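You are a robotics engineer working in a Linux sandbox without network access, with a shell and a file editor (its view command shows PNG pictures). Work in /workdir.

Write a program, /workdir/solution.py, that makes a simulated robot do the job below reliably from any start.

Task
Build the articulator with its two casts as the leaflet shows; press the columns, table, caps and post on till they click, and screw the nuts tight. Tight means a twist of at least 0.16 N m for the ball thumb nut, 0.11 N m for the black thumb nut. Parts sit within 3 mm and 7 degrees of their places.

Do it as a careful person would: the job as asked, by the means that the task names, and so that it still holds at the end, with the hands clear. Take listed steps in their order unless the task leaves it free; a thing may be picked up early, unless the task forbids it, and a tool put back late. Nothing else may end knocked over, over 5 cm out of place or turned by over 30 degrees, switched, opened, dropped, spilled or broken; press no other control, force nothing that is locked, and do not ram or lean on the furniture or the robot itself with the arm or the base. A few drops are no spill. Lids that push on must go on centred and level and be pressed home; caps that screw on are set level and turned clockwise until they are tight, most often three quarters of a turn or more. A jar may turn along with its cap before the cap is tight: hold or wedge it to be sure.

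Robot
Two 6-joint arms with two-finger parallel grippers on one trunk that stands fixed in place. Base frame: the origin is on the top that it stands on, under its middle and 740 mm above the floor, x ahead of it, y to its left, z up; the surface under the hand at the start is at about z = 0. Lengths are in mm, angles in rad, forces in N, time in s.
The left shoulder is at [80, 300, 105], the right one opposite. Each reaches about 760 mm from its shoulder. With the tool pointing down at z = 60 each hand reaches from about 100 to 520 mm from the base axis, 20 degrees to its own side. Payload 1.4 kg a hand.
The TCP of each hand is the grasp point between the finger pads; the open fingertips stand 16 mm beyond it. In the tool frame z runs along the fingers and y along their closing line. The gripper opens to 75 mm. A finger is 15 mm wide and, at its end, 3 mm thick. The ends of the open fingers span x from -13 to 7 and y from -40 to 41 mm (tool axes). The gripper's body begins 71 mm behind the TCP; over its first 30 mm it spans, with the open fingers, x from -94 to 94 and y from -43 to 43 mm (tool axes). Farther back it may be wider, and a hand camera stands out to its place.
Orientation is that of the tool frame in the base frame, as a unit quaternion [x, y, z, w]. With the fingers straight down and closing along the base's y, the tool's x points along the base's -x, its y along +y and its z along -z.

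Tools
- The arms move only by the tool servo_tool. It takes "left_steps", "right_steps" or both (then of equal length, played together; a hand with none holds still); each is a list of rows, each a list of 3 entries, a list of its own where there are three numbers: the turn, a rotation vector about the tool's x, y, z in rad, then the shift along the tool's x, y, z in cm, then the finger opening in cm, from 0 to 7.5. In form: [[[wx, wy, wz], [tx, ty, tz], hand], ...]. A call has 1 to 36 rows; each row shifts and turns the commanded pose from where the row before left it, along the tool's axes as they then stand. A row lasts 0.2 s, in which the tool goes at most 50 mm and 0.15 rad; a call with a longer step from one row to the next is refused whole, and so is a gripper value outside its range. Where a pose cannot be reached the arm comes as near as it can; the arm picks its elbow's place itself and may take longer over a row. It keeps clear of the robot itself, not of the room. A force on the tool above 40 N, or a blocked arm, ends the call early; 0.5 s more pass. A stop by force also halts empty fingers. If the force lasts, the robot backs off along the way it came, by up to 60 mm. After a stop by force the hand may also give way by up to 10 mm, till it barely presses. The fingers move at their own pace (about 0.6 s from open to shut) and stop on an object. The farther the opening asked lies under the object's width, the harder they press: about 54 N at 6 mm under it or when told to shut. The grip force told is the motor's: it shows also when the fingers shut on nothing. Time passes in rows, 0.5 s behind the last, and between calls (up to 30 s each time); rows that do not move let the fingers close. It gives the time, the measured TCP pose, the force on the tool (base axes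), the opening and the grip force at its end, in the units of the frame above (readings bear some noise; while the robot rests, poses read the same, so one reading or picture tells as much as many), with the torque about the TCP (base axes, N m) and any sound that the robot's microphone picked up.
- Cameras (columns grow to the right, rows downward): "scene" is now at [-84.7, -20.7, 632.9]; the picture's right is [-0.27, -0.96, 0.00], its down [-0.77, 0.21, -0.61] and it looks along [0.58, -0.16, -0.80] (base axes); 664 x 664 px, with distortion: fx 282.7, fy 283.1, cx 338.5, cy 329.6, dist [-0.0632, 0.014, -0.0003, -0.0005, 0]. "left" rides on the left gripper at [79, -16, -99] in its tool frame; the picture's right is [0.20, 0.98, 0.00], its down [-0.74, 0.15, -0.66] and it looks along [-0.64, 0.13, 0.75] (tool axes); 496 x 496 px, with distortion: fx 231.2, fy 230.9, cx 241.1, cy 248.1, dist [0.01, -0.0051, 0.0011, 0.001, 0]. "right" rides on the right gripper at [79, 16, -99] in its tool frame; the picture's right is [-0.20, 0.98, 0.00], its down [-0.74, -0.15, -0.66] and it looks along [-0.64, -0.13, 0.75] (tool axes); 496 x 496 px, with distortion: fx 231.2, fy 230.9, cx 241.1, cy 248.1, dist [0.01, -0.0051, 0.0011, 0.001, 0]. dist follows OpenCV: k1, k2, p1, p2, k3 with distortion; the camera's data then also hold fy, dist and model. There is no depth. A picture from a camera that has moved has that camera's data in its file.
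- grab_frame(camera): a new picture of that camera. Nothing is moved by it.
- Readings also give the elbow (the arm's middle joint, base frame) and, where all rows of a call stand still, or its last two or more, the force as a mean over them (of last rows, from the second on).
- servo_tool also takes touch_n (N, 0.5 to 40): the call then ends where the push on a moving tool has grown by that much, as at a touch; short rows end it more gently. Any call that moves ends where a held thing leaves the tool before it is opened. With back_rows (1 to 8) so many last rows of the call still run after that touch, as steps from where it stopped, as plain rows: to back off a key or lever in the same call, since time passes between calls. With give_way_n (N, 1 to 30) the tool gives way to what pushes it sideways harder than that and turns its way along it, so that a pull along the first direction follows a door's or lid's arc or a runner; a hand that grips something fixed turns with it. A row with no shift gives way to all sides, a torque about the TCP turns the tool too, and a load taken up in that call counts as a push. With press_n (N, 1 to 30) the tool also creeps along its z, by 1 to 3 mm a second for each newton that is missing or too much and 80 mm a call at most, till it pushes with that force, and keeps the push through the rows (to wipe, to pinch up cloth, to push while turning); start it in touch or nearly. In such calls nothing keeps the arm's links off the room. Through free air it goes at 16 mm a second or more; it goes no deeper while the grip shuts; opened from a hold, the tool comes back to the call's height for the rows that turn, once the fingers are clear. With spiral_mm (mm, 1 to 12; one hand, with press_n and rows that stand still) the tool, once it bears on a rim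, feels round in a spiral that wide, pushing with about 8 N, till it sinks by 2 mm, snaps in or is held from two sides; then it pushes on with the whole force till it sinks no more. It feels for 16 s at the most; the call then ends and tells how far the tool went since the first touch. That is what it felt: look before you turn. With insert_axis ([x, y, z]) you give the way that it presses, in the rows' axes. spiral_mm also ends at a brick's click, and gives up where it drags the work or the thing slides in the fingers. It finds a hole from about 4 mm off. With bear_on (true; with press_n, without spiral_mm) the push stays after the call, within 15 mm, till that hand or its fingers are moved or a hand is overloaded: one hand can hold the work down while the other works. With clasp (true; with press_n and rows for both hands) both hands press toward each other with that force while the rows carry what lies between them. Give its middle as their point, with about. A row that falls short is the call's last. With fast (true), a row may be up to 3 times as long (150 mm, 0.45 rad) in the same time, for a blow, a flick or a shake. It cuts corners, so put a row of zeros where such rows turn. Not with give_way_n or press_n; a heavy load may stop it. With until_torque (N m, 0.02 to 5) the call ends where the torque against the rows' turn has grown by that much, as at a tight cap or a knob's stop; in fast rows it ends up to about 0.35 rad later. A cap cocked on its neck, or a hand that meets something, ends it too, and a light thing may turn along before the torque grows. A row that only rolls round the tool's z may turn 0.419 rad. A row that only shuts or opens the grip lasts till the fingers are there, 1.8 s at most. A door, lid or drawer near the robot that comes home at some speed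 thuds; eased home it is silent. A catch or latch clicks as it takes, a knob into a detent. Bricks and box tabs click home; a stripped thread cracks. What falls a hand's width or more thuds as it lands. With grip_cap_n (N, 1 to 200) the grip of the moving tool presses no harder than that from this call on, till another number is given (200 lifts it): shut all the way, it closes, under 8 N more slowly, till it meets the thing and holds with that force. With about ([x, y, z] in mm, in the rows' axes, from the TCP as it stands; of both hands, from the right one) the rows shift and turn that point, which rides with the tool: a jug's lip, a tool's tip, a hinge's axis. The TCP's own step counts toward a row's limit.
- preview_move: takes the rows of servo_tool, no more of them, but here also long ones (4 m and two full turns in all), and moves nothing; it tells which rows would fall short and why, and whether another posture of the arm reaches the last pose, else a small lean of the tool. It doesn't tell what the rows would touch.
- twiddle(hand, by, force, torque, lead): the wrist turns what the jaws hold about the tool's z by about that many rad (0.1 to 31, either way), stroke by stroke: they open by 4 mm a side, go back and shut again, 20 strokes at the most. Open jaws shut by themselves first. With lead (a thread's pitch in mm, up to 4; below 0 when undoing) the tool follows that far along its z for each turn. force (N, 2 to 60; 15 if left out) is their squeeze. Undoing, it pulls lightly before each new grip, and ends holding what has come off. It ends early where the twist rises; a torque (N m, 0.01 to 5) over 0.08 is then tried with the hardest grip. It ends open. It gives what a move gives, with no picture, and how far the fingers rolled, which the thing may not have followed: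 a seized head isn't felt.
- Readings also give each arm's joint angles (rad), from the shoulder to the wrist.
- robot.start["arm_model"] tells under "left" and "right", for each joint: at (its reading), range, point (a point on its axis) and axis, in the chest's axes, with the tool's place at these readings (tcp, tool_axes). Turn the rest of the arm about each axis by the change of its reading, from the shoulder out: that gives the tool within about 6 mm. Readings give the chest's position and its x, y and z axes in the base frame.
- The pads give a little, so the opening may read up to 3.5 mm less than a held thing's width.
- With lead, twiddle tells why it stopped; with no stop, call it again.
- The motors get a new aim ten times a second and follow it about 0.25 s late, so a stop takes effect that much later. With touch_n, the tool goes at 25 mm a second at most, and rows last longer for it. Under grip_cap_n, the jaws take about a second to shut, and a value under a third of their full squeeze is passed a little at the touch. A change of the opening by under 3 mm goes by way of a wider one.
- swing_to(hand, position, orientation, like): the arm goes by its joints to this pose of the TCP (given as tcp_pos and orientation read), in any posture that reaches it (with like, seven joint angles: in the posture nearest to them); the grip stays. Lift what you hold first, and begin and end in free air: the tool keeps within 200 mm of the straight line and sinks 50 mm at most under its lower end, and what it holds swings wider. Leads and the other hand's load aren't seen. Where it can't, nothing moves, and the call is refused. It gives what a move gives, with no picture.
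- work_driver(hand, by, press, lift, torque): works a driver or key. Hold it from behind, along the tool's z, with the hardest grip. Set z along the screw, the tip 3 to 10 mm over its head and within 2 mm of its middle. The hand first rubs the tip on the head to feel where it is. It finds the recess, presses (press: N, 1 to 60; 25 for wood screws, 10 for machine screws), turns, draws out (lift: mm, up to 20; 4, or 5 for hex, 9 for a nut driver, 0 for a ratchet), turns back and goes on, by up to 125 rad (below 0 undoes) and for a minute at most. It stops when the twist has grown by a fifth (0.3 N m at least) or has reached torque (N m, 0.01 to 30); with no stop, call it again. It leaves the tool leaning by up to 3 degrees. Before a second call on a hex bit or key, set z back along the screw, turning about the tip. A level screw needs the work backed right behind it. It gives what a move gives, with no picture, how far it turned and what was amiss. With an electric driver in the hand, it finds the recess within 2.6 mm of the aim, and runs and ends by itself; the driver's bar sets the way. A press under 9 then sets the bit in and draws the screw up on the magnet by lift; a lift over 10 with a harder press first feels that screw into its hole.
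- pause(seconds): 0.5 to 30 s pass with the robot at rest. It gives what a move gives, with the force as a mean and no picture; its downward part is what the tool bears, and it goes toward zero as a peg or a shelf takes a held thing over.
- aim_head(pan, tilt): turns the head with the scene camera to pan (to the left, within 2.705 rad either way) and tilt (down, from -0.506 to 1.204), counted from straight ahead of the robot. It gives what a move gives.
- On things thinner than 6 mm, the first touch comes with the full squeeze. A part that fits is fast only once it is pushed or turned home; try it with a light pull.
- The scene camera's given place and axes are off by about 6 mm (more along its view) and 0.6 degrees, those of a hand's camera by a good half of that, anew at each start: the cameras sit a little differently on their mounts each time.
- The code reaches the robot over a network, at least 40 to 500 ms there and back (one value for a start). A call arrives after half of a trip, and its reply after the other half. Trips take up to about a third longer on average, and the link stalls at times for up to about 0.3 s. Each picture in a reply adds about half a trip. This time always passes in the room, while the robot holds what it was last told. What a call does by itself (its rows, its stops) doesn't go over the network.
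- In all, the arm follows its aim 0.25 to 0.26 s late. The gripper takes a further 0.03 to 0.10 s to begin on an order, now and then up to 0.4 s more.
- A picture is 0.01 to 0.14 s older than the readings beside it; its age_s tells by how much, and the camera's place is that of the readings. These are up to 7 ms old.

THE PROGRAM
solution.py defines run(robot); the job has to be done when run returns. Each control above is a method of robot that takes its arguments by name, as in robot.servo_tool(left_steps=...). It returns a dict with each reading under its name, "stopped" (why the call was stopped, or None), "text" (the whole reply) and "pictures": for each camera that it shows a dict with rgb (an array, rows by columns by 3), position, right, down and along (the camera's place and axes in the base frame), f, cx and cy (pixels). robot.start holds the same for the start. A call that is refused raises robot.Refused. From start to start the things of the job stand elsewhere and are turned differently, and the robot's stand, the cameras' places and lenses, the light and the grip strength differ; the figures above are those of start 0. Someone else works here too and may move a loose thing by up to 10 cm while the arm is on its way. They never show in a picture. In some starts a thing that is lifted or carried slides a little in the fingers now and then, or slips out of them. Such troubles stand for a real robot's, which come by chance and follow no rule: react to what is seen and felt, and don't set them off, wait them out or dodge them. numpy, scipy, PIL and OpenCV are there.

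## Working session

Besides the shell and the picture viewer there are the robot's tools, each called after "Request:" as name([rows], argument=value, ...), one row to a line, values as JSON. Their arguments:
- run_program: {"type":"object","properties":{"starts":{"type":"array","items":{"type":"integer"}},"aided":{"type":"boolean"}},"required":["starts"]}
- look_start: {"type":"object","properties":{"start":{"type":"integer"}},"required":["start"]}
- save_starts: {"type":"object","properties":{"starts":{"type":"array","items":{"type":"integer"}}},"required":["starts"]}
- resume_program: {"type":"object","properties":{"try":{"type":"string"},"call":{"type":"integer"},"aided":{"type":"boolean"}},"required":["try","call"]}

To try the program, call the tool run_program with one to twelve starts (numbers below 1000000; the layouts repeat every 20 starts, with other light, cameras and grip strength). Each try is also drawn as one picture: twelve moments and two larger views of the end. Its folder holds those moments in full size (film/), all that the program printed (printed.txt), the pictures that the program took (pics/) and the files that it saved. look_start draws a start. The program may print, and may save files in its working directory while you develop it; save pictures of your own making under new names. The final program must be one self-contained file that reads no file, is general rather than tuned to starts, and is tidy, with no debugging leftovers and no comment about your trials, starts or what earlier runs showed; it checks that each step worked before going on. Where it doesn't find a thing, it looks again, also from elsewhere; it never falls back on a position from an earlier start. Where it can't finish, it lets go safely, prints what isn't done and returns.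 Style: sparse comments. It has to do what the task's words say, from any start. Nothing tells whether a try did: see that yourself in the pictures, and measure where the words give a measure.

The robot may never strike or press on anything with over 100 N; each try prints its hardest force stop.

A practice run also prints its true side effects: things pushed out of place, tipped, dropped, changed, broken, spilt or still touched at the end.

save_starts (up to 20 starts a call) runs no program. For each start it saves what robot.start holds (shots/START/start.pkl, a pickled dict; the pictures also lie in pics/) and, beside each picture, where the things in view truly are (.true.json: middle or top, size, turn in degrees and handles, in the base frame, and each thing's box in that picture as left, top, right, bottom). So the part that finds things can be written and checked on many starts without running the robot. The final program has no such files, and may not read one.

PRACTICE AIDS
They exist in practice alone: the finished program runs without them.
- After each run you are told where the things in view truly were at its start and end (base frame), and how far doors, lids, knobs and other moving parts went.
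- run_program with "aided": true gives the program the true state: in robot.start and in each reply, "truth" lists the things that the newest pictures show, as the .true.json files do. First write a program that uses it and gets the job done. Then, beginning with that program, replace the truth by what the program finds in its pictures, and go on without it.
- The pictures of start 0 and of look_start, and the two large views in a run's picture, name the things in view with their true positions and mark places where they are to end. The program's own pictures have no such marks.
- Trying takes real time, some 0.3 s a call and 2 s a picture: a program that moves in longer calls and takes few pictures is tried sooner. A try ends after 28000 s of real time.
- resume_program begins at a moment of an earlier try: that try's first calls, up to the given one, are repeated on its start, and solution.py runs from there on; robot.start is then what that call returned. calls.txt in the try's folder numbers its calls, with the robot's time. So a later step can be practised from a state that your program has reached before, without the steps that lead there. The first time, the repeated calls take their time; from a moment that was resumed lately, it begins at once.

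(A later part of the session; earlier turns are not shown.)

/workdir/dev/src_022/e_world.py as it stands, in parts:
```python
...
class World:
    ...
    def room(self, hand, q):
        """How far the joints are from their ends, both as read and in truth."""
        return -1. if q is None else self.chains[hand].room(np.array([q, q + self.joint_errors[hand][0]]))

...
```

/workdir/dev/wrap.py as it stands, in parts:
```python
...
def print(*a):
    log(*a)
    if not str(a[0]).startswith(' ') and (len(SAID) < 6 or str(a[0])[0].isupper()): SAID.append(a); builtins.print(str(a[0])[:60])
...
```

```bash
cd /workdir; cat src/c_cam.py src/d_parts.py
```

```text
# ---------------------------------------------------------------- pictures

# Redness, yellowness, their spreads and the limits of brightness, in the light that makes the board BOARD_COLOUR.
TINTS = {'black': (1, -1.5, 2.2, 3, 0, 62), 'blue': (-10, -40, 5, 11, 10, 110), 'board': (-3, -9, 2.2, 3, 35, 110),
         'brass': (6, 17, 4, 8, 18, 170), 'green': (-24, 8, 7, 4.5, 20, 170), 'orange': (20, 25, 6, 7, 35, 180),
         'pink': (27, 7, 7, 4.5, 25, 160), 'red': (37, 18, 11, 6.5, 10, 140), 'sand': (4, 12, 2.5, 4, 55, 200),
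         'sky': (-3, -6, 3, 5, 30, 180), 'steel': (0, -2.5, 3, 3.5, 45, 300), 'teal': (-25, -15, 8, 4.5, 25, 180),
         'white': (0, -1, 2.5, 3.5, 62, 300), 'wood': (7.5, 11, 2.2, 3.5, 40, 150), 'yellow': (6, 31, 4, 8, 50, 190)}
BOARD_COLOUR = np.array([62., 70., 88.])
# The brightness beyond which a glossy colour may be paled by glare.
GLARE = {'red': 90, 'green': 95, 'pink': 100, 'teal': 115}


class Picture:
    """One camera frame with its lens, and the edge measures that the fitting needs."""
    BINS = 8

    def __init__(self, data):
        self.rgb = np.asarray(data['rgb'])
        self.size = self.rgb.shape[0]
        self.focal = np.array([data['f'], data.get('fy', data['f'])], np.float32)
        self.centre = np.array([data['cx'], data['cy']], np.float32)
        self.dist = np.array(data.get('dist', np.zeros(5)), np.float32)
        u, _, v = np.linalg.svd(np.array([data['right'], data['down'], data['along']], float).T)
        self.told = pose(data['position'], u @ v)
        self.image = cv2.GaussianBlur(self.rgb.astype(np.float32), (0, 0), 0.6)
        self.balance(np.array([128, 130, 134]) / np.median(self.image[::4, ::4].reshape(-1, 3), axis=0))

    def project(self, local):
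        x, y = np.moveaxis(local[..., :2] / np.maximum(local[..., 2:], 1.), -1, 0)
        k1, k2, p1, p2, _ = self.dist
        r2 = np.minimum(x * x + y * y, 4.)
        gain = 1 + r2 * (k1 + k2 * r2)
        return np.stack([x * gain + 2 * p1 * x * y + p2 * (r2 + 2 * x * x),
                         y * gain + p1 * (r2 + 2 * y * y) + 2 * p2 * x * y], -1) * self.focal + self.centre

    def inside(self, pixels, border=5):
        return ((pixels > border) & (pixels < self.size - 1 - border)).all(-1)

    def sample(self, pixels, how=cv2.INTER_LINEAR):
        grid = np.asarray(pixels, np.float32)
        grid = grid.reshape(len(grid), -1, 2)
        out = [cv2.remap(self.image, g, None, how, borderMode=cv2.BORDER_REPLICATE)
               for g in np.array_split(grid, len(grid) // 30000 + 1)]
        return np.concatenate(out).reshape(np.shape(pixels)[:-1] + (3,))

    def cells(self, pixels):
        u, v = np.moveaxis(np.clip(pixels + .5, 0, self.size - 1).astype(np.int32), -1, 0)
        return v * self.size + u

    def balance(self, gain):
        r, g, b = (self.image * gain.astype(np.float32)).reshape(-1, 3).T
        total = r + g + b
        self.hues, self.maps = (100 * (r - g) / (total + 30), 50 * (r + g - 2 * b) / (total + 30), total / 3), {}

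    def tint(self, colour):
        """How well every pixel fits a colour (0 to 1)."""
        if colour not in self.maps:
            (a, b, light), (a0, b0, da, db, dark, bright) = self.hues, TINTS[colour]
            beyond = np.maximum(np.maximum(dark - light, light - bright), 0)
            if colour in GLARE:
                palest = np.clip(1 - (light - GLARE[colour]) / 50, .5, 1)
                saturation = np.clip((a * a0 + b * b0) / (a0 ** 2 + b0 ** 2), palest, 1)
                a, b = a / saturation, b / saturation
            off = ((a - a0) / da) ** 2 + ((b - b0) / db) ** 2 + (beyond / 8) ** 2
            self.maps[colour] = 1 / (1 + (off / 3) ** 2)
        return self.maps[colour]

    def tint_score(self, pixels, colours):
        cells = self.cells(pixels)
        return sum(self.tint(c)[cells[..., colours == c]].sum(-1) for c in set(colours)) / max(len(colours), 1)

    def edge_score(self, pixels, normals, weights, blur):
        bins = np.rint(np.arctan2(normals[..., 1], normals[..., 0]) / np.pi * self.BINS).astype(np.int32) % self.BINS
        return (self.edge_map(blur).ravel()[bins * self.size ** 2 + self.cells(pixels)] * weights).mean(-1)

    def edge_map(self, blur):
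        """For each edge direction, how much every pixel looks like such an edge (0 to 1)."""
        if blur not in self.maps:
            gx, gy = (cv2.Sobel(self.image, cv2.CV_32F, *d, scale=1 / 8) for d in ((1, 0), (0, 1)))
            xx, xy, yy = (gx * gx).sum(2), (gx * gy).sum(2), (gy * gy).sum(2)
            size = np.sqrt(xx + yy)
            around = cv2.dilate(size, np.ones((3, 3)))
            strength = size / (around + 4) * (size / (around + 1e-3)) ** 2
            way = np.arctan2(2 * xy, xx - yy)
            layers = [strength * np.maximum(np.cos(way - k * 2 * np.pi / self.BINS), 0) ** 2
                      for k in range(self.BINS)]
            grow = np.ones((2 * int(blur // 2) + 1,) * 2)
            self.maps[blur] = np.array([cv2.GaussianBlur(cv2.dilate(m.astype(np.float32), grow), (0, 0), .7 * blur)
                                        for m in layers])
        return self.maps[blur]

    def find_edges(self, pixels, normals, reach):
        """Offset along each normal to the likeliest edge, its strength and its step in brightness."""
        offsets = np.arange(-reach - 1, reach + 1.01, 0.5)
        along = normals[:, ::-1] * (1, -1)
        line = pixels[:, None] + offsets[None, :, None] * normals[:, None]
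        profile = sum(self.sample(line + s * along[:, None], cv2.INTER_CUBIC) for s in (-.7, .7)) / 2
        slope = profile[:, 2:] - profile[:, :-2]
        size = np.linalg.norm(slope, axis=2)
        mid, before, after = size[:, 1:-1], size[:, :-2], size[:, 2:]
        offsets = offsets[2:-2]
        peak = np.where((mid >= before) & (mid > after), mid, 0)
        k = (np.sqrt(peak) * np.exp(-.5 * (offsets / (.6 * reach)) ** 2)).argmax(1)
        i = np.arange(len(k))
        bend = np.minimum(before[i, k] + after[i, k] - 2 * mid[i, k], -1e-6)
        offset = offsets[k] + np.clip(.25 * (before[i, k] - after[i, k]) / bend, -.25, .25)
        near, far = profile[i, np.maximum(k - 1, 0)], profile[i, np.minimum(k + 5, profile.shape[1] - 1)]
        contrast = (far - near).sum(1) / ((far + near).sum(1) + 1)
        return offset, peak[i, k], contrast



# ---------------------------------------------------------------- the kit and the hands

PLATE = mirrored([(27.4, 22), (17.95, 31.9), (-7.95, 27.9), (-23.35, 14.95), (-27.35, 0)])
ARCH = mirrored([(21.8, 24.5), (-7.5, 13.7), (-12, 10.4), (-14.8, 6.2), (-16, 2)])
SIDES = (1, -1)


def ridge(shape, half_width, z0, z1, colour, rims):
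    """Adds a band that follows the dental arch."""
    way = unit(np.diff(ARCH, axis=0))
    normal = np.c_[way[:, 1], -way[:, 0]]
    mitre = (normal[1:] + normal[:-1]) / (1 + (normal[1:] * normal[:-1]).sum(1))[:, None]
    out = np.r_[normal[:1], mitre, normal[-1:]] * half_width
    line = {(side, z): np.c_[ARCH + side * out, np.full(len(ARCH), z)] for side in SIDES for z in (z0, z1)}
    for i in range(len(way)):
        shape.hull(np.concatenate([points[i:i + 2] for points in line.values()]), colour)
    for (side, z), points in line.items() if rims else ():
        wall, end = side * np.c_[normal, np.zeros(len(way))], UP * np.sign(z - (z0 + z1) / 2)
        shape.edges(points[:-1], points[1:], wall, end, True)
    return shape


def base_shape():
    shape = Shape().prism(rounded(-21.3, 21.3, -74.8, 74.8, 8.6), 0, 17.4, 'white')
    shape.prism(mirrored([(-21.3, 45.7), (-79.7, 35.9), (-135.1, 20)]), 0, 17.4, 'white')
    for side, colour in zip(SIDES, ('red', 'blue')):
        shape.rod(14.5, 17, 17.5, colour, 0, 55 * side, rims=()).hole(14.5, [17.5], 0, 55 * side)
        shape.peg(4, 17.4, 31, 0, 55 * side)
    return shape.peg(3.6, 17.4, 25, -42).peg(2.6, 17.4, 25, -76).peg(3, 17.4, 26, -118)


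def column_shape(colour):
    return Shape().rod(9.35, 0, 66.7, colour).peg(3, 66.7, 86)


def bar_shape():
    shape = Shape().prism(rounded(-10.9, 10.9, -67.9, 67.9, 6), 0, 10, 'steel')
    for y in (-55, -28, 28, 55):
        shape.hole(3.6, [10], 0, y)
    return shape


def ball_nut_shape():
    ball = [(5 * np.cos(a), 27.5 + 5 * np.sin(a)) for a in np.linspace(-1, 1.45, 9)]
    shape = Shape().rod(11.65, 0, 12.7, 'brass').lathe([(5.4, 12.7), (2.9, 16)], 'steel', rims=(0,))
    return shape.rod(2.8, 16, 23.3, 'steel', rims=()).lathe(ball, 'steel', rims=())


def green_shape():
    shape = Shape().prism(PLATE, 0, 8.7, 'green').hole(4.2, [0, 8.7], 18).hole(3.2, [0, 8.7], -16)
    return shape.peg(3.1, 8.7, 15.8, 8, 16, 'green').peg(3.1, 8.7, 15.8, 8, -16, 'green')


def lower_shape():
    shape = Shape().prism(PLATE, 0, 14.4, 'white').prism(PLATE, 14.4, 27.2, 'sand', rims=(1,))
    return ridge(shape.hole(3.5, [0], 8, 16).hole(3.5, [0], 8, -16), 4.5, 27.2, 40, 'sand', False)


def upper_shape():
    shape = Shape().prism(PLATE, 12.7, 25.1, 'sky').prism(PLATE, 25.1, 39.6, 'white', rims=(1,))
    shape.peg(3.1, 39.6, 47, 8, 16, 'white').peg(3.1, 39.6, 47, 8, -16, 'white')
    return ridge(shape, 4.5, 0, 12.7, 'sky', False)


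def orange_shape():
    shape = Shape().prism(PLATE, 0, 8.7, 'orange').hole(3.5, [0, 8.7], 8, 16).hole(3.5, [0, 8.7], 8, -16)
    return shape.peg(3, 8.7, 16.7, 19).peg(2.5, 8.7, 27, -5.6, nose=1)


def frame_shape():
    shape = Shape().prism(mirrored([(13, 67.9), (-13, 67.9)]), 0, 10, 'steel')
    shape.prism(mirrored([(-13, 22), (-129.9, 11.9)]), 0, 10, 'steel')
    shape.rows = [rows[(abs(rows[:, 0] + 13) > .01) | (abs(rows[:, 1]) > 21.99)] for rows in shape.rows]
    for side in SIDES:
        shape.prism(rounded(-12.5, 12.5, 55 * side - 12.5, 55 * side + 12.5, 1.5), 10, 16.5, 'black')
        shape.peg(3, 16.5, 24.5, 0, 55 * side).hole(3.1, [0, 10], 0, 28 * side)
    return shape.peg(3, 10, 18).hole(4, [0, 10], -41).hole(4, [0, 10], -66).hole(4.6, [0, 10], -118)


def pin_shape(tip, shaft, length, head, colour):
    profile = [(6.15, length), (6.85, length + .7), (6.85, length + head - .7), (6.15, length + head)]
    shape = Shape().lathe(profile, colour, rims=(3,))
    return shape.lathe([(tip[0], 0), (shaft, tip[1]), (shaft, length)], 'steel', rims=())


def knob_shape(radius, height, colour, chamfer=.05):
    profile = [(radius, 0), (radius, height - chamfer), (radius - chamfer, height)]
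    return Shape().lathe(profile, colour, rims=(0, 2)).hole(3.3, [0])


# A grip is its middle (x, y), the heights that the pads may cover, the closing direction (None: any) and the width.
Grip = namedtuple('Grip', 'x y low high way width')
# A part sits at seat on another, meets it depth mm earlier, and looks the same in so many turns (0: round).
Part = namedtuple('Part', 'shape on seat depth joint turns grips')


def round_part(shape, on, seat, depth, joint, low, high, width):
    return Part(shape.done(), on, seat, depth, joint, 0, [Grip(0, 0, low, high, None, width)])


def plate_part(shape, on, seat, depth, low, high):
    return Part(shape.done(), on, seat, depth, 'rest', 1, [
        Grip(2, 3.7, low, high, .84, 61.2), Grip(2, -3.7, low, high, -.84, 61.2),
        Grip(0, 0, low, high, 0, 55), Grip(16.5, 0, low, high, np.pi / 2, 63.8)])


PARTS = {
    'red column': round_part(column_shape('red'), 'base', (0, 55, 18.3), 13, 'click', 40, 66, 18.8),
    'blue column': round_part(column_shape('blue'), 'base', (0, -55, 18.3), 13, 'click', 40, 66, 18.8),
    'cross bar': Part(bar_shape().done(), 'base', (0, 0, 85.8), 18.3, 'rest', 2, [Grip(0, 0, 1.8, 10, 0, 22)]),
    'left ball nut': round_part(ball_nut_shape(), 'red column', (0, 0, 77.7), 8.3, 'screw', 4, 12.5, 23.3),
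    'right ball nut': round_part(ball_nut_shape(), 'blue column', (0, 0, 77.7), 8.3, 'screw', 4, 12.5, 23.3),
    'green plate': plate_part(green_shape(), 'base', (-60, 0, 18), 7.5, 1.8, 8.7),
    'incisal table': round_part(knob_shape(15.9, 11.8, 'black', 1), 'base', (-118, 0, 18), 8.5, 'click', 3.5, 11, 32),
    'lower cast': plate_part(lower_shape(), 'green plate', (0, 0, 8.8), 7.2, 17, 27),
    'wax bite': Part(ridge(Shape(), 7.85, 0, 11, 'pink', True).done(), 'lower cast', (-1.5, 0, 36), 4, 'rest', 1,
                     [Grip(8, 19.4 * side, 2, 11, 1.924 * side, 15.8) for side in SIDES]),
    'upper cast': plate_part(upper_shape(), 'lower cast', (0, 0, 43), 4, 22, 39),
    'orange plate': plate_part(orange_shape(), 'upper cast', (0, 0, 39.7), 7.4, 1.8, 8.7),
    'upper frame': Part(frame_shape().done(), 'base', (0, 0, 118), 18, 'rest', 1, [Grip(-36, 0, 2, 10, np.pi / 2, 41)]),
    'black nut': round_part(knob_shape(14.6, 13.7, 'black', .75),
                            'orange plate', (-5.8, 0, 18.7), 8.3, 'screw', 4, 13, 29.3),
    'post': round_part(knob_shape(7.47, 32.9, 'white'), 'upper frame', (0, 0, 10), 8, 'click', 14, 32, 15),
    'left teal cap': round_part(knob_shape(11.05, 11.9, 'teal', .65),
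                                'upper frame', (0, 55, 16.5), 8, 'click', 3.5, 11, 22.3),
    'right teal cap': round_part(knob_shape(11.05, 11.9, 'teal', .65),
                                 'upper frame', (0, -55, 16.5), 8, 'click', 3.5, 11, 22.3),
    'incisal pin': round_part(pin_shape((1.5, 6), 3.8, 104, 18, 'steel').peg(2.9, 122, 130),
                              'upper frame', (-118, 0, -88.4), 98.4, 'pin', 105, 122, 13.8),
    'left lock pin': round_part(pin_shape((1.2, 3), 2.4, 41, 16, 'yellow'),
                                'upper frame', (0, 28, -31), 41, 'pin', 44, 57, 13.8),
    'right lock pin': round_part(pin_shape((1.2, 3), 2.4, 41, 16, 'yellow'),
                                 'upper frame', (0, -28, -31), 41, 'pin', 44, 57, 13.8),
    'red cap': round_part(knob_shape(8.8, 11.9, 'red', .22), 'incisal pin', (0, 0, 122), 8, 'click', 3.5, 11, 17.8),
}
BOARD = Shape(5).prism(rounded(-149.6, 149.6, -349.6, 349.6, 12), -8, 0, 'board').done()
RACK = Shape().prism(rounded(-12, 12, -55, 55, 3.3), 0, 34, 'wood').done()
SHAPES = {'board': BOARD, 'base': base_shape().done(), 'rack': RACK, **{n: part.shape for n, part in PARTS.items()}}
TURNS = {'board': 2, 'base': 1, 'rack': 2, **{name: part.turns for name, part in PARTS.items()}}
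PINS = [name for name, part in PARTS.items() if part.joint == 'pin']
PLAIN = ['incisal table', 'black nut', 'post', 'left teal cap', 'right teal cap', 'red cap']
RACK_HOLES = (-40, 0, 40)
THREAD = 6.6
TIGHT = {'left ball nut': .16, 'right ball nut': .16, 'black nut': .11}
COVERS = {'left ball nut': 'cross bar', 'lower cast': 'green plate', 'wax bite': 'lower cast',
          'upper cast': 'wax bite', 'orange plate': 'upper cast', 'upper frame': 'orange plate',
          'black nut': 'upper frame', 'red cap': 'incisal pin'}


@lru_cache(None)
def rests(name):
    """The poses in which a thing can lie on level ground, upright first."""
    ups, found = SHAPES[name].footings, [] if name in PINS else [UP]
    if TURNS[name] == 0:
        ups = np.c_[np.hypot(ups[:, 0], ups[:, 1]), 0 * ups[:, 0], ups[:, 2]]
    for up in ups[np.argsort(-ups[:, 2])]:
        if all(up @ other < .99 for other in found) and (up[2] > -.9 or name != 'cross bar'):
            found.append(up)
    return [SHAPES[name].lying(toward(up, UP)) for up in found]


# Slices of a finger in the tool frame: z, its back in x, and its thickness.
FINGER = ((16.3, -4.7, 2.6), (2.9, -17, 4.9), (-11.6, -27, 7.4), (-28, -39, 14.3), (-43, -60, 20.6), (-60, -66, 27))


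@lru_cache(None)
def hand_shape(hand, gap):
    """The gripper with its camera in the tool frame; the edges are the fingers' outlines."""
    shape, eye = Shape(), np.array([79., -16. if hand == 'left' else 16., -99.])
    for side in SIDES:
        slices = [box(back, 6.2, side * gap / 2, side * (gap / 2 + thick), z, z) for z, back, thick in FINGER]
        for near, far, pad in zip(slices, slices[1:], (0, 1.5, 2.5, 2.5, 4)):
            shape.hull(np.r_[near, far], pad=pad)
        outline = np.array([(-26, 0, -10.1), (-17, 0, 2.9), (-4.7, 0, 16.3), (5, 0, 16.3), (6, 2.6, 16.3),
                            (6.35, 7.4, -11.65), (6.2, 23.3, -49.4)]) * (1, side, 1) + (0, side * gap / 2, 0)
        i = np.array([0, 1, 3, 4, 5])
        shape.edges(outline[i], outline[i + 1], unit(eye), unit(eye), True)
    shape.hull(box(-88, 7, -gap / 2 - 26, gap / 2 + 26, -72, -59), pad=4).hull(box(-94, 8, -43, 43, -101, -59), pad=4)
    shape.hull(box(-80, -6, -37, 37, -215, -101), pad=8)
    shape.hull(np.r_[box(-17, 17, -18, 18, -22, 14) + eye, box(-6, -6, -12, 12, -150, -110)], pad=8)
    return shape.done()
```

```bash
cd /workdir; sed -i 's/both as read and in truth\./both as read and as corrected./' src/e_world.py; python3 - <<'E'
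import glob
for f in glob.glob('/workdir/src/[a-z]_*.py'):
    s=open(f).read(); t=s.rstrip('\n')+'\n'
    if t!=s: print('trim',f); open(f,'w').write(t)
E
python3 dev/build.py; python3 - <<'E'
s=open('/workdir/solution.py').read()
print(s.count('\n\n\n\n'), s[:700])
import importlib.util
sp=importlib.util.spec_from_file_location('s','/workdir/solution.py'); m=importlib.util.module_from_spec(sp); sp.loader.exec_module(m); print('ok')
E
rm -rf __pycache__; cp -r src dev/src_026; cp solution.py dev/final_026.py
```

```text
trim /workdir/src/c_cam.py
2316 lines
0 """Builds the dental articulator of the leaflet.

Every part has a small solid model. The models' edges are fitted to the pictures in one Kalman
filter that also learns how far the arms and cameras lie from their readings.
Lengths are in mm. A part's frame has z up from its foot and x toward the articulator's hinge.
"""
import re
from collections import Counter, namedtuple
from functools import cached_property, lru_cache
from itertools import product

import cv2
import numpy as np
from scipy.spatial import ConvexHull
from scipy.spatial.transform import Rotation

HANDS = ('left', 'right')
UP = np.array([0., 0., 1.])


# ---------------------------------------------------------------- rigid mo
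ok
```

Request:
run_program(starts=[96,97,98,99,100,101,102,103,104,105,106,107])

```text
start 96: the program ran to its end; ended at 1002 s after 471 calls; force stops 0; side effects: none; picture: runs/026_start96/film.png
truly, at the start (base frame, mm): cross bar middle [230.0, 55.0, 13.0], turned -90.0 degrees; green mounting plate middle [225.0, -200.0, 16.0], turned -90.0 degrees; yellow lower cast middle [230.0, -297.0, 28.0], turned -90.0 degrees; pink wax bite middle [327.0, 60.0, 14.0], turned -90.0 degrees; blue upper cast middle [230.0, -394.0, 32.0], turned -90.0 degrees; orange mounting plate middle [320.0, -240.0, 22.0], turned -90.0 degrees; upper frame middle [372.0, -360.0, 21.0], turned -90.0 degrees; yellow lock pin middle [415.0, -170.0, 37.0], turned -90.0 degrees; yellow lock pin middle [415.0, -210.0, 37.0], turned -90.0 degrees; incisal pin middle [417.0, -248.0, 73.0], turned -85.0 degrees; red column middle [420.0, 155.0, 51.0], turned -90.0 degrees; blue column middle [420.0, 220.0, 51.0], turned -90.0 degrees; ball thumb nut middle [360.0, 155.0, 24.0], turned -90.0 degrees; ball thumb nut middle [360.0, 220.0, 24.0], turned -90.0 degrees; incisal table middle [300.0, 155.0, 14.0], turned -90.0 degrees; black thumb nut middle [405.0, -50.0, 15.0], turned -90.0 degrees
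truly, at the end (base frame, mm): cross bar middle [310.0, -84.0, 99.0], turned -90.0 degrees; green mounting plate middle [250.0, -85.0, 34.0], turned -90.0 degrees; yellow lower cast middle [250.0, -85.0, 55.0], turned -90.0 degrees; pink wax bite middle [250.0, -85.0, 77.0], turned -90.0 degrees; blue upper cast middle [250.0, -86.0, 102.0], turned -90.0 degrees; orange mounting plate middle [250.0, -85.0, 132.0], turned -91.0 degrees; upper frame middle [252.0, -84.0, 140.0], turned -90.0 degrees; yellow lock pin middle [311.0, -56.0, 124.0], turned -63.0 degrees; yellow lock pin middle [311.0, -112.0, 124.0], turned -37.0 degrees; incisal pin middle [193.0, -85.0, 103.0], turned -39.0 degrees; red column middle [310.0, -30.0, 69.0], turned -76.0 degrees; blue column middle [310.0, -140.0, 69.0], turned -140.0 degrees; ball thumb nut middle [310.0, -30.0, 120.0], turned -145.0 degrees; ball thumb nut middle [310.0, -140.0, 120.0], turned -141.0 degrees; incisal table middle [192.0, -85.0, 32.0], turned -146.0 degrees; black thumb nut middle [244.0, -85.0, 144.0], turned -142.0 degrees
The articulator is built.

start 97: the program ran to its end; ended at 928 s after 504 calls; force stops 0; side effects: none; picture: runs/026_start97/film.png
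truly, at the start (base frame, mm): cross bar middle [230.0, 55.0, 13.0], turned -90.0 degrees; green mounting plate middle [225.0, -200.0, 16.0], turned -90.0 degrees; yellow lower cast middle [230.0, -297.0, 28.0], turned -90.0 degrees; pink wax bite middle [327.0, 60.0, 14.0], turned -90.0 degrees; blue upper cast middle [230.0, -394.0, 32.0], turned -90.0 degrees; orange mounting plate middle [320.0, -240.0, 22.0], turned -90.0 degrees; upper frame middle [371.0, -360.0, 21.0], turned -90.0 degrees; yellow lock pin middle [415.0, -170.0, 37.0], turned -90.0 degrees; yellow lock pin middle [415.0, -210.0, 37.0], turned -90.0 degrees; incisal pin middle [415.0, -250.0, 73.0], turned -90.0 degrees; red column middle [420.0, 155.0, 51.0], turned -90.0 degrees; blue column middle [420.0, 220.0, 51.0], turned -90.0 degrees; ball thumb nut middle [360.0, 155.0, 24.0], turned -90.0 degrees; ball thumb nut middle [360.0, 220.0, 24.0], turned -90.0 degrees; incisal table middle [300.0, 155.0, 14.0], turned -90.0 degrees; black thumb nut middle [405.0, -50.0, 15.0], turned -90.0 degrees
truly, at the end (base frame, mm): cross bar middle [310.0, -85.0, 99.0], turned -90.0 degrees; green mounting plate middle [250.0, -85.0, 34.0], turned -91.0 degrees; yellow lower cast middle [250.0, -85.0, 55.0], turned -91.0 degrees; pink wax bite middle [250.0, -86.0, 77.0], turned -91.0 degrees; blue upper cast middle [249.0, -85.0, 102.0], turned -92.0 degrees; orange mounting plate middle [250.0, -85.0, 132.0], turned -92.0 degrees; upper frame middle [252.0, -85.0, 139.0], turned -90.0 degrees; yellow lock pin middle [311.0, -56.0, 124.0], turned -34.0 degrees; yellow lock pin middle [311.0, -112.0, 124.0], turned -44.0 degrees; incisal pin middle [193.0, -85.0, 103.0], turned -16.0 degrees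; red column middle [310.0, -30.0, 69.0], turned -82.0 degrees; blue column middle [310.0, -140.0, 69.0], turned -148.0 degrees; ball thumb nut middle [310.0, -140.0, 120.0], turned -136.0 degrees; ball thumb nut middle [310.0, -30.0, 120.0], turned -156.0 degrees; incisal table middle [192.0, -85.0, 32.0], turned -133.0 degrees; black thumb nut middle [244.0, -85.0, 144.0], turned -157.0 degrees
the left ball nut is not where it was
the wax bite has lost its place
the wax bite is in its place after all
The articulator is built.

start 98: the program ran to its end; ended at 906 s after 486 calls; force stops 0; side effects: none; picture: runs/026_start98/film.png
truly, at the start (base frame, mm): cross bar middle [230.0, 55.0, 13.0], turned -90.0 degrees; green mounting plate middle [225.0, -200.0, 16.0], turned -90.0 degrees; yellow lower cast middle [230.0, -297.0, 28.0], turned -90.0 degrees; pink wax bite middle [327.0, 60.0, 14.0], turned -90.0 degrees; blue upper cast middle [230.0, -394.0, 32.0], turned -90.0 degrees; orange mounting plate middle [320.0, -240.0, 22.0], turned -90.0 degrees; upper frame middle [371.0, -360.0, 21.0], turned -90.0 degrees; yellow lock pin middle [415.0, -170.0, 37.0], turned -90.0 degrees; yellow lock pin middle [415.0, -210.0, 37.0], turned -90.0 degrees; incisal pin middle [415.0, -250.0, 73.0], turned -90.0 degrees; red column middle [420.0, 155.0, 51.0], turned -90.0 degrees; blue column middle [420.0, 220.0, 51.0], turned -90.0 degrees; ball thumb nut middle [360.0, 155.0, 24.0], turned -90.0 degrees; ball thumb nut middle [360.0, 220.0, 24.0], turned -90.0 degrees; incisal table middle [300.0, 155.0, 14.0], turned -90.0 degrees; black thumb nut middle [405.0, -50.0, 15.0], turned -90.0 degrees
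truly, at the end (base frame, mm): cross bar middle [309.0, -84.0, 99.0], turned -90.0 degrees; green mounting plate middle [250.0, -85.0, 34.0], turned -90.0 degrees; yellow lower cast middle [250.0, -84.0, 55.0], turned -91.0 degrees; pink wax bite middle [250.0, -84.0, 77.0], turned -92.0 degrees; blue upper cast middle [249.0, -84.0, 102.0], turned -93.0 degrees; orange mounting plate middle [249.0, -83.0, 132.0], turned -95.0 degrees; upper frame middle [252.0, -84.0, 139.0], turned -90.0 degrees; yellow lock pin middle [310.0, -56.0, 124.0], turned -25.0 degrees; yellow lock pin middle [310.0, -112.0, 124.0], turned -43.0 degrees; incisal pin middle [192.0, -83.0, 103.0], turned -18.0 degrees; red column middle [310.0, -30.0, 69.0], turned -56.0 degrees; blue column middle [310.0, -140.0, 69.0], turned -141.0 degrees; ball thumb nut middle [310.0, -30.0, 120.0], turned -88.0 degrees; ball thumb nut middle [310.0, -140.0, 120.0], turned -155.0 degrees; incisal table middle [192.0, -85.0, 32.0], turned -105.0 degrees; black thumb nut middle [243.0, -83.0, 144.0], turned -165.0 degrees
the left ball nut is not where it was
The articulator is built.

start 99: the program ran to its end; ended at 996 s after 482 calls; force stops 0; side effects: none; picture: runs/026_start99/film.png
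truly, at the start (base frame, mm): cross bar middle [230.0, 55.0, 13.0], turned -90.0 degrees; green mounting plate middle [225.0, -200.0, 16.0], turned -90.0 degrees; yellow lower cast middle [230.0, -297.0, 28.0], turned -90.0 degrees; pink wax bite middle [327.0, 60.0, 14.0], turned -90.0 degrees; orange mounting plate middle [320.0, -240.0, 22.0], turned -90.0 degrees; upper frame middle [371.0, -360.0, 21.0], turned -90.0 degrees; yellow lock pin middle [415.0, -170.0, 37.0], turned -90.0 degrees; yellow lock pin middle [415.0, -210.0, 37.0], turned -90.0 degrees; incisal pin middle [415.0, -250.0, 73.0], turned -90.0 degrees; red column middle [420.0, 155.0, 51.0], turned -90.0 degrees; blue column middle [420.0, 220.0, 51.0], turned -90.0 degrees; ball thumb nut middle [360.0, 155.0, 24.0], turned -90.0 degrees; ball thumb nut middle [360.0, 220.0, 24.0], turned -90.0 degrees; incisal table middle [300.0, 155.0, 14.0], turned -90.0 degrees; black thumb nut middle [405.0, -50.0, 15.0], turned -90.0 degrees; teal condyle cap middle [240.0, 160.0, 14.0], turned -90.0 degrees
truly, at the end (base frame, mm): cross bar middle [311.0, -85.0, 99.0], turned -90.0 degrees; green mounting plate middle [250.0, -85.0, 34.0], turned -90.0 degrees; yellow lower cast middle [250.0, -85.0, 55.0], turned -90.0 degrees; pink wax bite middle [251.0, -85.0, 77.0], turned -91.0 degrees; blue upper cast middle [250.0, -86.0, 102.0], turned -91.0 degrees; orange mounting plate middle [250.0, -86.0, 132.0], turned -91.0 degrees; upper frame middle [252.0, -85.0, 139.0], turned -90.0 degrees; yellow lock pin middle [311.0, -57.0, 124.0], turned -45.0 degrees; yellow lock pin middle [311.0, -113.0, 124.0], turned -37.0 degrees; incisal pin middle [192.0, -85.0, 103.0], turned -22.0 degrees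; red column middle [310.0, -30.0, 69.0], turned -60.0 degrees; blue column middle [310.0, -140.0, 69.0], turned -149.0 degrees; ball thumb nut middle [310.0, -30.0, 120.0], turned -135.0 degrees; ball thumb nut middle [310.0, -140.0, 120.0], turned 169.0 degrees; incisal table middle [192.0, -85.0, 32.0], turned -173.0 degrees; black thumb nut middle [244.0, -86.0, 144.0], turned -162.0 degrees
The articulator is built.

start 100: the program ran to its end; ended at 899 s after 483 calls; force stops 0; side effects: none; picture: runs/026_start100/film.png
truly, at the start (base frame, mm): cross bar middle [230.0, 55.0, 13.0], turned -90.0 degrees; green mounting plate middle [225.0, -200.0, 16.0], turned -90.0 degrees; yellow lower cast middle [230.0, -297.0, 28.0], turned -90.0 degrees; pink wax bite middle [327.0, 60.0, 14.0], turned -90.0 degrees; orange mounting plate middle [320.0, -240.0, 22.0], turned -90.0 degrees; upper frame middle [371.0, -360.0, 21.0], turned -90.0 degrees; yellow lock pin middle [415.0, -170.0, 37.0], turned -90.0 degrees; yellow lock pin middle [415.0, -210.0, 37.0], turned -90.0 degrees; incisal pin middle [415.0, -250.0, 73.0], turned -90.0 degrees; red column middle [420.0, 155.0, 51.0], turned -90.0 degrees; blue column middle [420.0, 220.0, 51.0], turned -90.0 degrees; ball thumb nut middle [360.0, 155.0, 24.0], turned -90.0 degrees; ball thumb nut middle [360.0, 220.0, 24.0], turned -90.0 degrees; incisal table middle [300.0, 155.0, 14.0], turned -90.0 degrees; black thumb nut middle [405.0, -50.0, 15.0], turned -90.0 degrees; teal condyle cap middle [240.0, 160.0, 14.0], turned -90.0 degrees
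truly, at the end (base frame, mm): cross bar middle [310.0, -85.0, 99.0], turned -90.0 degrees; green mounting plate middle [251.0, -86.0, 34.0], turned -91.0 degrees; yellow lower cast middle [251.0, -86.0, 55.0], turned -91.0 degrees; pink wax bite middle [251.0, -86.0, 77.0], turned -92.0 degrees; blue upper cast middle [251.0, -86.0, 102.0], turned -93.0 degrees; orange mounting plate middle [251.0, -86.0, 132.0], turned -93.0 degrees; upper frame middle [253.0, -85.0, 139.0], turned -90.0 degrees; yellow lock pin middle [311.0, -57.0, 124.0], turned -48.0 degrees; yellow lock pin middle [312.0, -113.0, 124.0], turned -21.0 degrees; incisal pin middle [193.0, -86.0, 103.0], turned -17.0 degrees; red column middle [311.0, -31.0, 69.0], turned -72.0 degrees; blue column middle [311.0, -141.0, 69.0], turned -133.0 degrees; ball thumb nut middle [311.0, -141.0, 120.0], turned -148.0 degrees; ball thumb nut middle [311.0, -31.0, 120.0], turned -158.0 degrees; incisal table middle [193.0, -86.0, 32.0], turned -113.0 degrees; black thumb nut middle [245.0, -85.0, 144.0], turned -162.0 degrees
The articulator is built.

start 101: the program ran to its end; ended at 878 s after 476 calls; force stops 0; side effects: none; picture: runs/026_start101/film.png
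truly, at the start (base frame, mm): cross bar middle [230.0, 55.0, 13.0], turned -90.0 degrees; green mounting plate middle [225.0, -200.0, 16.0], turned -90.0 degrees; yellow lower cast middle [230.0, -297.0, 28.0], turned -90.0 degrees; pink wax bite middle [327.0, 60.0, 14.0], turned -90.0 degrees; blue upper cast middle [230.0, -394.0, 32.0], turned -90.0 degrees; orange mounting plate middle [320.0, -240.0, 22.0], turned -90.0 degrees; upper frame middle [372.0, -360.0, 21.0], turned -90.0 degrees; yellow lock pin middle [415.0, -170.0, 37.0], turned -90.0 degrees; yellow lock pin middle [415.0, -210.0, 37.0], turned -90.0 degrees; incisal pin middle [416.0, -248.0, 73.0], turned -90.0 degrees; red column middle [420.0, 155.0, 51.0], turned -90.0 degrees; blue column middle [420.0, 220.0, 51.0], turned -90.0 degrees; ball thumb nut middle [360.0, 155.0, 24.0], turned -90.0 degrees; ball thumb nut middle [360.0, 220.0, 24.0], turned -90.0 degrees; incisal table middle [300.0, 155.0, 14.0], turned -90.0 degrees; black thumb nut middle [405.0, -50.0, 15.0], turned -90.0 degrees
truly, at the end (base frame, mm): cross bar middle [310.0, -85.0, 99.0], turned -90.0 degrees; green mounting plate middle [250.0, -85.0, 34.0], turned -90.0 degrees; yellow lower cast middle [249.0, -85.0, 55.0], turned -90.0 degrees; pink wax bite middle [250.0, -85.0, 77.0], turned -92.0 degrees; blue upper cast middle [249.0, -85.0, 102.0], turned -93.0 degrees; orange mounting plate middle [250.0, -85.0, 132.0], turned -93.0 degrees; upper frame middle [252.0, -85.0, 139.0], turned -90.0 degrees; yellow lock pin middle [311.0, -56.0, 124.0], turned -50.0 degrees; yellow lock pin middle [311.0, -112.0, 124.0], turned -40.0 degrees; incisal pin middle [193.0, -85.0, 103.0], turned -45.0 degrees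; red column middle [310.0, -30.0, 69.0], turned -70.0 degrees; blue column middle [310.0, -140.0, 69.0], turned -131.0 degrees; ball thumb nut middle [310.0, -140.0, 120.0], turned -145.0 degrees; ball thumb nut middle [310.0, -30.0, 120.0], turned -151.0 degrees; incisal table middle [192.0, -85.0, 32.0], turned -137.0 degrees; black thumb nut middle [244.0, -84.0, 144.0], turned -171.0 degrees
The articulator is built.

start 102: the program ran to its end; ended at 1003 s after 477 calls; force stops 0; side effects: none; picture: runs/026_start102/film.png
truly, at the start (base frame, mm): cross bar middle [230.0, 55.0, 13.0], turned -90.0 degrees; green mounting plate middle [225.0, -200.0, 16.0], turned -90.0 degrees; yellow lower cast middle [230.0, -297.0, 28.0], turned -90.0 degrees; pink wax bite middle [327.0, 60.0, 14.0], turned -90.0 degrees; blue upper cast middle [230.0, -394.0, 32.0], turned -90.0 degrees; orange mounting plate middle [320.0, -240.0, 22.0], turned -90.0 degrees; upper frame middle [371.0, -360.0, 21.0], turned -90.0 degrees; yellow lock pin middle [415.0, -170.0, 37.0], turned -90.0 degrees; yellow lock pin middle [415.0, -210.0, 37.0], turned -90.0 degrees; incisal pin middle [416.0, -248.0, 73.0], turned -90.0 degrees; red column middle [420.0, 155.0, 51.0], turned -90.0 degrees; blue column middle [420.0, 220.0, 51.0], turned -90.0 degrees; ball thumb nut middle [360.0, 155.0, 24.0], turned -90.0 degrees; ball thumb nut middle [360.0, 220.0, 24.0], turned -90.0 degrees; incisal table middle [300.0, 155.0, 14.0], turned -90.0 degrees; black thumb nut middle [405.0, -50.0, 15.0], turned -90.0 degrees
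truly, at the end (base frame, mm): cross bar middle [310.0, -85.0, 99.0], turned -90.0 degrees; green mounting plate middle [250.0, -85.0, 34.0], turned -91.0 degrees; yellow lower cast middle [250.0, -85.0, 55.0], turned -91.0 degrees; pink wax bite middle [250.0, -85.0, 77.0], turned -91.0 degrees; blue upper cast middle [250.0, -86.0, 102.0], turned -91.0 degrees; orange mounting plate middle [250.0, -85.0, 132.0], turned -93.0 degrees; upper frame middle [252.0, -85.0, 139.0], turned -91.0 degrees; yellow lock pin middle [311.0, -57.0, 124.0], turned -47.0 degrees; yellow lock pin middle [311.0, -113.0, 124.0], turned -21.0 degrees; incisal pin middle [192.0, -85.0, 103.0], turned -54.0 degrees; red column middle [310.0, -30.0, 69.0], turned -64.0 degrees; blue column middle [310.0, -140.0, 69.0], turned -126.0 degrees; ball thumb nut middle [310.0, -140.0, 120.0], turned -134.0 degrees; ball thumb nut middle [310.0, -30.0, 120.0], turned -156.0 degrees; incisal table middle [192.0, -85.0, 32.0], turned -174.0 degrees; black thumb nut middle [244.0, -85.0, 144.0], turned -145.0 degrees
The articulator is built.

start 103: the program ran to its end; ended at 965 s after 488 calls; force stops 0; side effects: none; picture: runs/026_start103/film.png
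truly, at the start (base frame, mm): cross bar middle [230.0, 55.0, 13.0], turned -90.0 degrees; green mounting plate middle [225.0, -200.0, 16.0], turned -90.0 degrees; yellow lower cast middle [230.0, -297.0, 28.0], turned -90.0 degrees; pink wax bite middle [327.0, 60.0, 14.0], turned -90.0 degrees; orange mounting plate middle [320.0, -240.0, 22.0], turned -90.0 degrees; upper frame middle [371.0, -360.0, 21.0], turned -90.0 degrees; yellow lock pin middle [415.0, -170.0, 37.0], turned -90.0 degrees; yellow lock pin middle [415.0, -210.0, 37.0], turned -90.0 degrees; incisal pin middle [415.0, -250.0, 73.0], turned -90.0 degrees; red column middle [420.0, 155.0, 51.0], turned -90.0 degrees; blue column middle [420.0, 220.0, 51.0], turned -90.0 degrees; ball thumb nut middle [360.0, 155.0, 24.0], turned -90.0 degrees; ball thumb nut middle [360.0, 220.0, 24.0], turned -90.0 degrees; incisal table middle [300.0, 155.0, 14.0], turned -90.0 degrees; black thumb nut middle [405.0, -50.0, 15.0], turned -90.0 degrees; teal condyle cap middle [240.0, 160.0, 14.0], turned -90.0 degrees
truly, at the end (base frame, mm): cross bar middle [309.0, -85.0, 99.0], turned -90.0 degrees; green mounting plate middle [250.0, -85.0, 34.0], turned -91.0 degrees; yellow lower cast middle [250.0, -84.0, 55.0], turned -92.0 degrees; pink wax bite middle [250.0, -84.0, 77.0], turned -93.0 degrees; blue upper cast middle [249.0, -84.0, 102.0], turned -94.0 degrees; orange mounting plate middle [249.0, -83.0, 132.0], turned -95.0 degrees; upper frame middle [251.0, -84.0, 139.0], turned -91.0 degrees; yellow lock pin middle [310.0, -56.0, 124.0], turned -37.0 degrees; yellow lock pin middle [310.0, -112.0, 124.0], turned -23.0 degrees; incisal pin middle [192.0, -84.0, 103.0], turned -42.0 degrees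; red column middle [310.0, -30.0, 69.0], turned -63.0 degrees; blue column middle [310.0, -140.0, 69.0], turned -139.0 degrees; ball thumb nut middle [310.0, -140.0, 120.0], turned -147.0 degrees; ball thumb nut middle [310.0, -30.0, 120.0], turned -139.0 degrees; incisal table middle [192.0, -85.0, 32.0], turned -64.0 degrees; black thumb nut middle [243.0, -83.0, 144.0], turned -169.0 degrees
this is the black nut
the incisal table does not sit right
The articulator is built.

start 104: the program ran to its end; ended at 917 s after 477 calls; force stops 0; side effects: none; picture: runs/026_start104/film.png
truly, at the start (base frame, mm): cross bar middle [230.0, 55.0, 13.0], turned -90.0 degrees; green mounting plate middle [225.0, -200.0, 16.0], turned -90.0 degrees; yellow lower cast middle [230.0, -297.0, 28.0], turned -90.0 degrees; pink wax bite middle [327.0, 60.0, 14.0], turned -90.0 degrees; orange mounting plate middle [320.0, -240.0, 22.0], turned -90.0 degrees; upper frame middle [372.0, -360.0, 21.0], turned -90.0 degrees; yellow lock pin middle [415.0, -170.0, 37.0], turned -90.0 degrees; yellow lock pin middle [415.0, -210.0, 37.0], turned -90.0 degrees; incisal pin middle [416.0, -251.0, 73.0], turned -89.0 degrees; red column middle [420.0, 155.0, 51.0], turned -90.0 degrees; blue column middle [420.0, 220.0, 51.0], turned -90.0 degrees; ball thumb nut middle [360.0, 155.0, 24.0], turned -90.0 degrees; ball thumb nut middle [360.0, 220.0, 24.0], turned -90.0 degrees; incisal table middle [300.0, 155.0, 14.0], turned -90.0 degrees; black thumb nut middle [405.0, -50.0, 15.0], turned -90.0 degrees; teal condyle cap middle [240.0, 160.0, 14.0], turned -90.0 degrees
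truly, at the end (base frame, mm): cross bar middle [310.0, -85.0, 99.0], turned -90.0 degrees; green mounting plate middle [250.0, -85.0, 34.0], turned -90.0 degrees; yellow lower cast middle [250.0, -85.0, 55.0], turned -91.0 degrees; pink wax bite middle [250.0, -85.0, 77.0], turned -91.0 degrees; blue upper cast middle [249.0, -85.0, 102.0], turned -92.0 degrees; orange mounting plate middle [250.0, -85.0, 132.0], turned -93.0 degrees; upper frame middle [252.0, -85.0, 139.0], turned -90.0 degrees; yellow lock pin middle [311.0, -57.0, 124.0], turned -32.0 degrees; yellow lock pin middle [310.0, -112.0, 124.0], turned -44.0 degrees; incisal pin middle [192.0, -85.0, 103.0], turned -30.0 degrees; red column middle [310.0, -30.0, 69.0], turned -74.0 degrees; blue column middle [310.0, -140.0, 69.0], turned -126.0 degrees; ball thumb nut middle [310.0, -140.0, 120.0], turned -147.0 degrees; ball thumb nut middle [310.0, -30.0, 120.0], turned -167.0 degrees; incisal table middle [192.0, -85.0, 32.0], turned -115.0 degrees; black thumb nut middle [244.0, -85.0, 144.0], turned -157.0 degrees
the right ball nut is not where it was
the right ball nut is not where it was
this is the black nut
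The articulator is built.

start 105: the program ran to its end; ended at 1032 s after 472 calls; force stops 0; side effects: none; picture: runs/026_start105/film.png
truly, at the start (base frame, mm): cross bar middle [230.0, 55.0, 13.0], turned -90.0 degrees; green mounting plate middle [225.0, -200.0, 16.0], turned -90.0 degrees; yellow lower cast middle [230.0, -297.0, 28.0], turned -90.0 degrees; pink wax bite middle [327.0, 60.0, 14.0], turned -90.0 degrees; orange mounting plate middle [320.0, -240.0, 22.0], turned -90.0 degrees; upper frame middle [371.0, -360.0, 21.0], turned -90.0 degrees; yellow lock pin middle [415.0, -170.0, 37.0], turned -90.0 degrees; yellow lock pin middle [415.0, -210.0, 37.0], turned -90.0 degrees; incisal pin middle [415.0, -250.0, 73.0], turned -90.0 degrees; red column middle [420.0, 155.0, 51.0], turned -90.0 degrees; blue column middle [420.0, 220.0, 51.0], turned -90.0 degrees; ball thumb nut middle [360.0, 155.0, 24.0], turned -90.0 degrees; ball thumb nut middle [360.0, 220.0, 24.0], turned -90.0 degrees; incisal table middle [300.0, 155.0, 14.0], turned -90.0 degrees; black thumb nut middle [405.0, -50.0, 15.0], turned -90.0 degrees; teal condyle cap middle [240.0, 160.0, 14.0], turned -90.0 degrees
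truly, at the end (base frame, mm): cross bar middle [309.0, -84.0, 99.0], turned -90.0 degrees; green mounting plate middle [250.0, -85.0, 34.0], turned -91.0 degrees; yellow lower cast middle [249.0, -85.0, 55.0], turned -91.0 degrees; pink wax bite middle [250.0, -85.0, 77.0], turned -93.0 degrees; blue upper cast middle [249.0, -84.0, 102.0], turned -94.0 degrees; orange mounting plate middle [249.0, -84.0, 132.0], turned -95.0 degrees; upper frame middle [252.0, -84.0, 139.0], turned -90.0 degrees; yellow lock pin middle [310.0, -56.0, 124.0], turned -38.0 degrees; yellow lock pin middle [310.0, -112.0, 124.0], turned -42.0 degrees; incisal pin middle [192.0, -84.0, 103.0], turned -30.0 degrees; red column middle [310.0, -30.0, 69.0], turned -76.0 degrees; blue column middle [310.0, -140.0, 69.0], turned -149.0 degrees; ball thumb nut middle [310.0, -140.0, 120.0], turned -145.0 degrees; ball thumb nut middle [310.0, -30.0, 120.0], turned -148.0 degrees; incisal table middle [192.0, -85.0, 32.0], turned -116.0 degrees; black thumb nut middle [243.0, -84.0, 144.0], turned -160.0 degrees
The articulator is built.

start 106: the program ran to its end; ended at 917 s after 466 calls; force stops 0; side effects: none; picture: runs/026_start106/film.png
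truly, at the start (base frame, mm): cross bar middle [230.0, 55.0, 13.0], turned -90.0 degrees; green mounting plate middle [225.0, -200.0, 16.0], turned -90.0 degrees; yellow lower cast middle [230.0, -297.0, 28.0], turned -90.0 degrees; pink wax bite middle [327.0, 60.0, 14.0], turned -90.0 degrees; orange mounting plate middle [320.0, -240.0, 22.0], turned -90.0 degrees; upper frame middle [372.0, -360.0, 21.0], turned -90.0 degrees; yellow lock pin middle [415.0, -170.0, 37.0], turned -90.0 degrees; yellow lock pin middle [415.0, -210.0, 37.0], turned -90.0 degrees; incisal pin middle [417.0, -248.0, 73.0], turned -82.0 degrees; red column middle [420.0, 155.0, 51.0], turned -90.0 degrees; blue column middle [420.0, 220.0, 51.0], turned -90.0 degrees; ball thumb nut middle [360.0, 155.0, 24.0], turned -90.0 degrees; ball thumb nut middle [360.0, 220.0, 24.0], turned -90.0 degrees; incisal table middle [300.0, 155.0, 14.0], turned -90.0 degrees; black thumb nut middle [405.0, -50.0, 15.0], turned -90.0 degrees; teal condyle cap middle [240.0, 160.0, 14.0], turned -90.0 degrees
truly, at the end (base frame, mm): cross bar middle [310.0, -84.0, 99.0], turned -91.0 degrees; green mounting plate middle [250.0, -85.0, 34.0], turned -91.0 degrees; yellow lower cast middle [250.0, -85.0, 55.0], turned -91.0 degrees; pink wax bite middle [250.0, -85.0, 77.0], turned -91.0 degrees; blue upper cast middle [250.0, -86.0, 102.0], turned -91.0 degrees; orange mounting plate middle [250.0, -85.0, 132.0], turned -92.0 degrees; upper frame middle [252.0, -85.0, 139.0], turned -90.0 degrees; yellow lock pin middle [311.0, -56.0, 124.0], turned -27.0 degrees; yellow lock pin middle [311.0, -112.0, 124.0], turned -36.0 degrees; incisal pin middle [193.0, -86.0, 103.0], turned -33.0 degrees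; red column middle [310.0, -30.0, 69.0], turned -152.0 degrees; blue column middle [310.0, -140.0, 69.0], turned -125.0 degrees; ball thumb nut middle [310.0, -140.0, 120.0], turned -144.0 degrees; ball thumb nut middle [310.0, -30.0, 120.0], turned -151.0 degrees; incisal table middle [192.0, -85.0, 32.0], turned 161.0 degrees; black thumb nut middle [244.0, -85.0, 144.0], turned -160.0 degrees
The articulator is built.

start 107: the program ran to its end; ended at 917 s after 501 calls; force stops 0; side effects: none; picture: runs/026_start107/film.png
truly, at the start (base frame, mm): cross bar middle [230.0, 55.0, 13.0], turned -90.0 degrees; green mounting plate middle [225.0, -200.0, 16.0], turned -90.0 degrees; yellow lower cast middle [230.0, -297.0, 28.0], turned -90.0 degrees; pink wax bite middle [327.0, 60.0, 14.0], turned -90.0 degrees; orange mounting plate middle [320.0, -240.0, 22.0], turned -90.0 degrees; upper frame middle [372.0, -360.0, 21.0], turned -90.0 degrees; yellow lock pin middle [415.0, -170.0, 37.0], turned -90.0 degrees; yellow lock pin middle [415.0, -210.0, 37.0], turned -90.0 degrees; incisal pin middle [417.0, -250.0, 73.0], turned -85.0 degrees; red column middle [420.0, 155.0, 51.0], turned -90.0 degrees; blue column middle [420.0, 220.0, 51.0], turned -90.0 degrees; ball thumb nut middle [360.0, 155.0, 24.0], turned -90.0 degrees; ball thumb nut middle [360.0, 220.0, 24.0], turned -90.0 degrees; incisal table middle [300.0, 155.0, 14.0], turned -90.0 degrees; black thumb nut middle [405.0, -50.0, 15.0], turned -90.0 degrees; teal condyle cap middle [240.0, 160.0, 14.0], turned -90.0 degrees
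truly, at the end (base frame, mm): cross bar middle [309.0, -84.0, 99.0], turned -90.0 degrees; green mounting plate middle [250.0, -85.0, 34.0], turned -91.0 degrees; yellow lower cast middle [249.0, -85.0, 55.0], turned -91.0 degrees; pink wax bite middle [250.0, -85.0, 77.0], turned -92.0 degrees; blue upper cast middle [249.0, -85.0, 102.0], turned -93.0 degrees; orange mounting plate middle [249.0, -84.0, 132.0], turned -93.0 degrees; upper frame middle [252.0, -84.0, 139.0], turned -90.0 degrees; yellow lock pin middle [310.0, -56.0, 124.0], turned -31.0 degrees; yellow lock pin middle [311.0, -112.0, 124.0], turned -35.0 degrees; incisal pin middle [192.0, -84.0, 103.0], turned -34.0 degrees; red column middle [310.0, -30.0, 69.0], turned -79.0 degrees; blue column middle [310.0, -140.0, 69.0], turned -138.0 degrees; ball thumb nut middle [310.0, -140.0, 120.0], turned -143.0 degrees; ball thumb nut middle [310.0, -30.0, 120.0], turned -156.0 degrees; incisal table middle [192.0, -85.0, 32.0], turned -101.0 degrees; black thumb nut middle [243.0, -84.0, 144.0], turned -154.0 degrees
no click was heard from the left teal cap
no click was heard from the left teal cap
no click was heard from the left teal cap
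The articulator is built.
```

```bash
cd /workdir; cmp solution.py dev/final_026.py && echo same; cat dev/sheet.py; ls runs/026_start107; F=""; for s in 96 97 98 99 100 101 102 103 104 105 106 107; do f=$(ls runs/026_start$s/pics/*_right.png runs/026_start$s/pics/*_left.png | sort -t/ -k4 -V | tail -1); F="$F $f"; done; echo $F; python3 dev/sheet.py 4 440 $F; for s in 96 97 98 99 100 101 102 103 104 105 106 107; do echo $s $(grep -ciE 'snap|click' runs/026_start$s/calls.txt); done; head -5 runs/026_start107/calls.txt
```

```text
same
import sys,glob
from PIL import Image, ImageDraw
def sheet(fs,out,cols=4,size=496,rot=True):
    rows=(len(fs)+cols-1)//cols
    W=Image.new('RGB',(cols*size,rows*size))
    for i,f in enumerate(fs):
        im=Image.open(f).convert('RGB')
        if rot and 'scene' not in f: im=im.rotate(180)
        im=im.resize((size,size),Image.LANCZOS); ImageDraw.Draw(im).text((5,5),f.split('/')[-1],fill=(255,255,0))
        W.paste(im,((i%cols)*size,(i//cols)*size))
    W.save(out)
if __name__=='__main__':
    sheet(sys.argv[3:],'/workdir/pics/a.png',int(sys.argv[1]),int(sys.argv[2]))
calls.txt
film
film.png
pics
printed.txt
solution.py
runs/026_start96/pics/524_right.png runs/026_start97/pics/556_right.png runs/026_start98/pics/537_right.png runs/026_start99/pics/534_right.png runs/026_start100/pics/534_right.png runs/026_start101/pics/527_right.png runs/026_start102/pics/531_right.png runs/026_start103/pics/540_right.png runs/026_start104/pics/528_right.png runs/026_start105/pics/525_right.png runs/026_start106/pics/518_right.png runs/026_start107/pics/551_right.png
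96 0
97 0
98 0
99 0
100 0
101 0
102 0
103 0
104 0
105 0
106 0
107 0
1 1.6 s servo_tool
2 3.1 s servo_tool
3 4.5 s servo_tool
4 6.1 s servo_tool
5 6.2 s grab_frame
```

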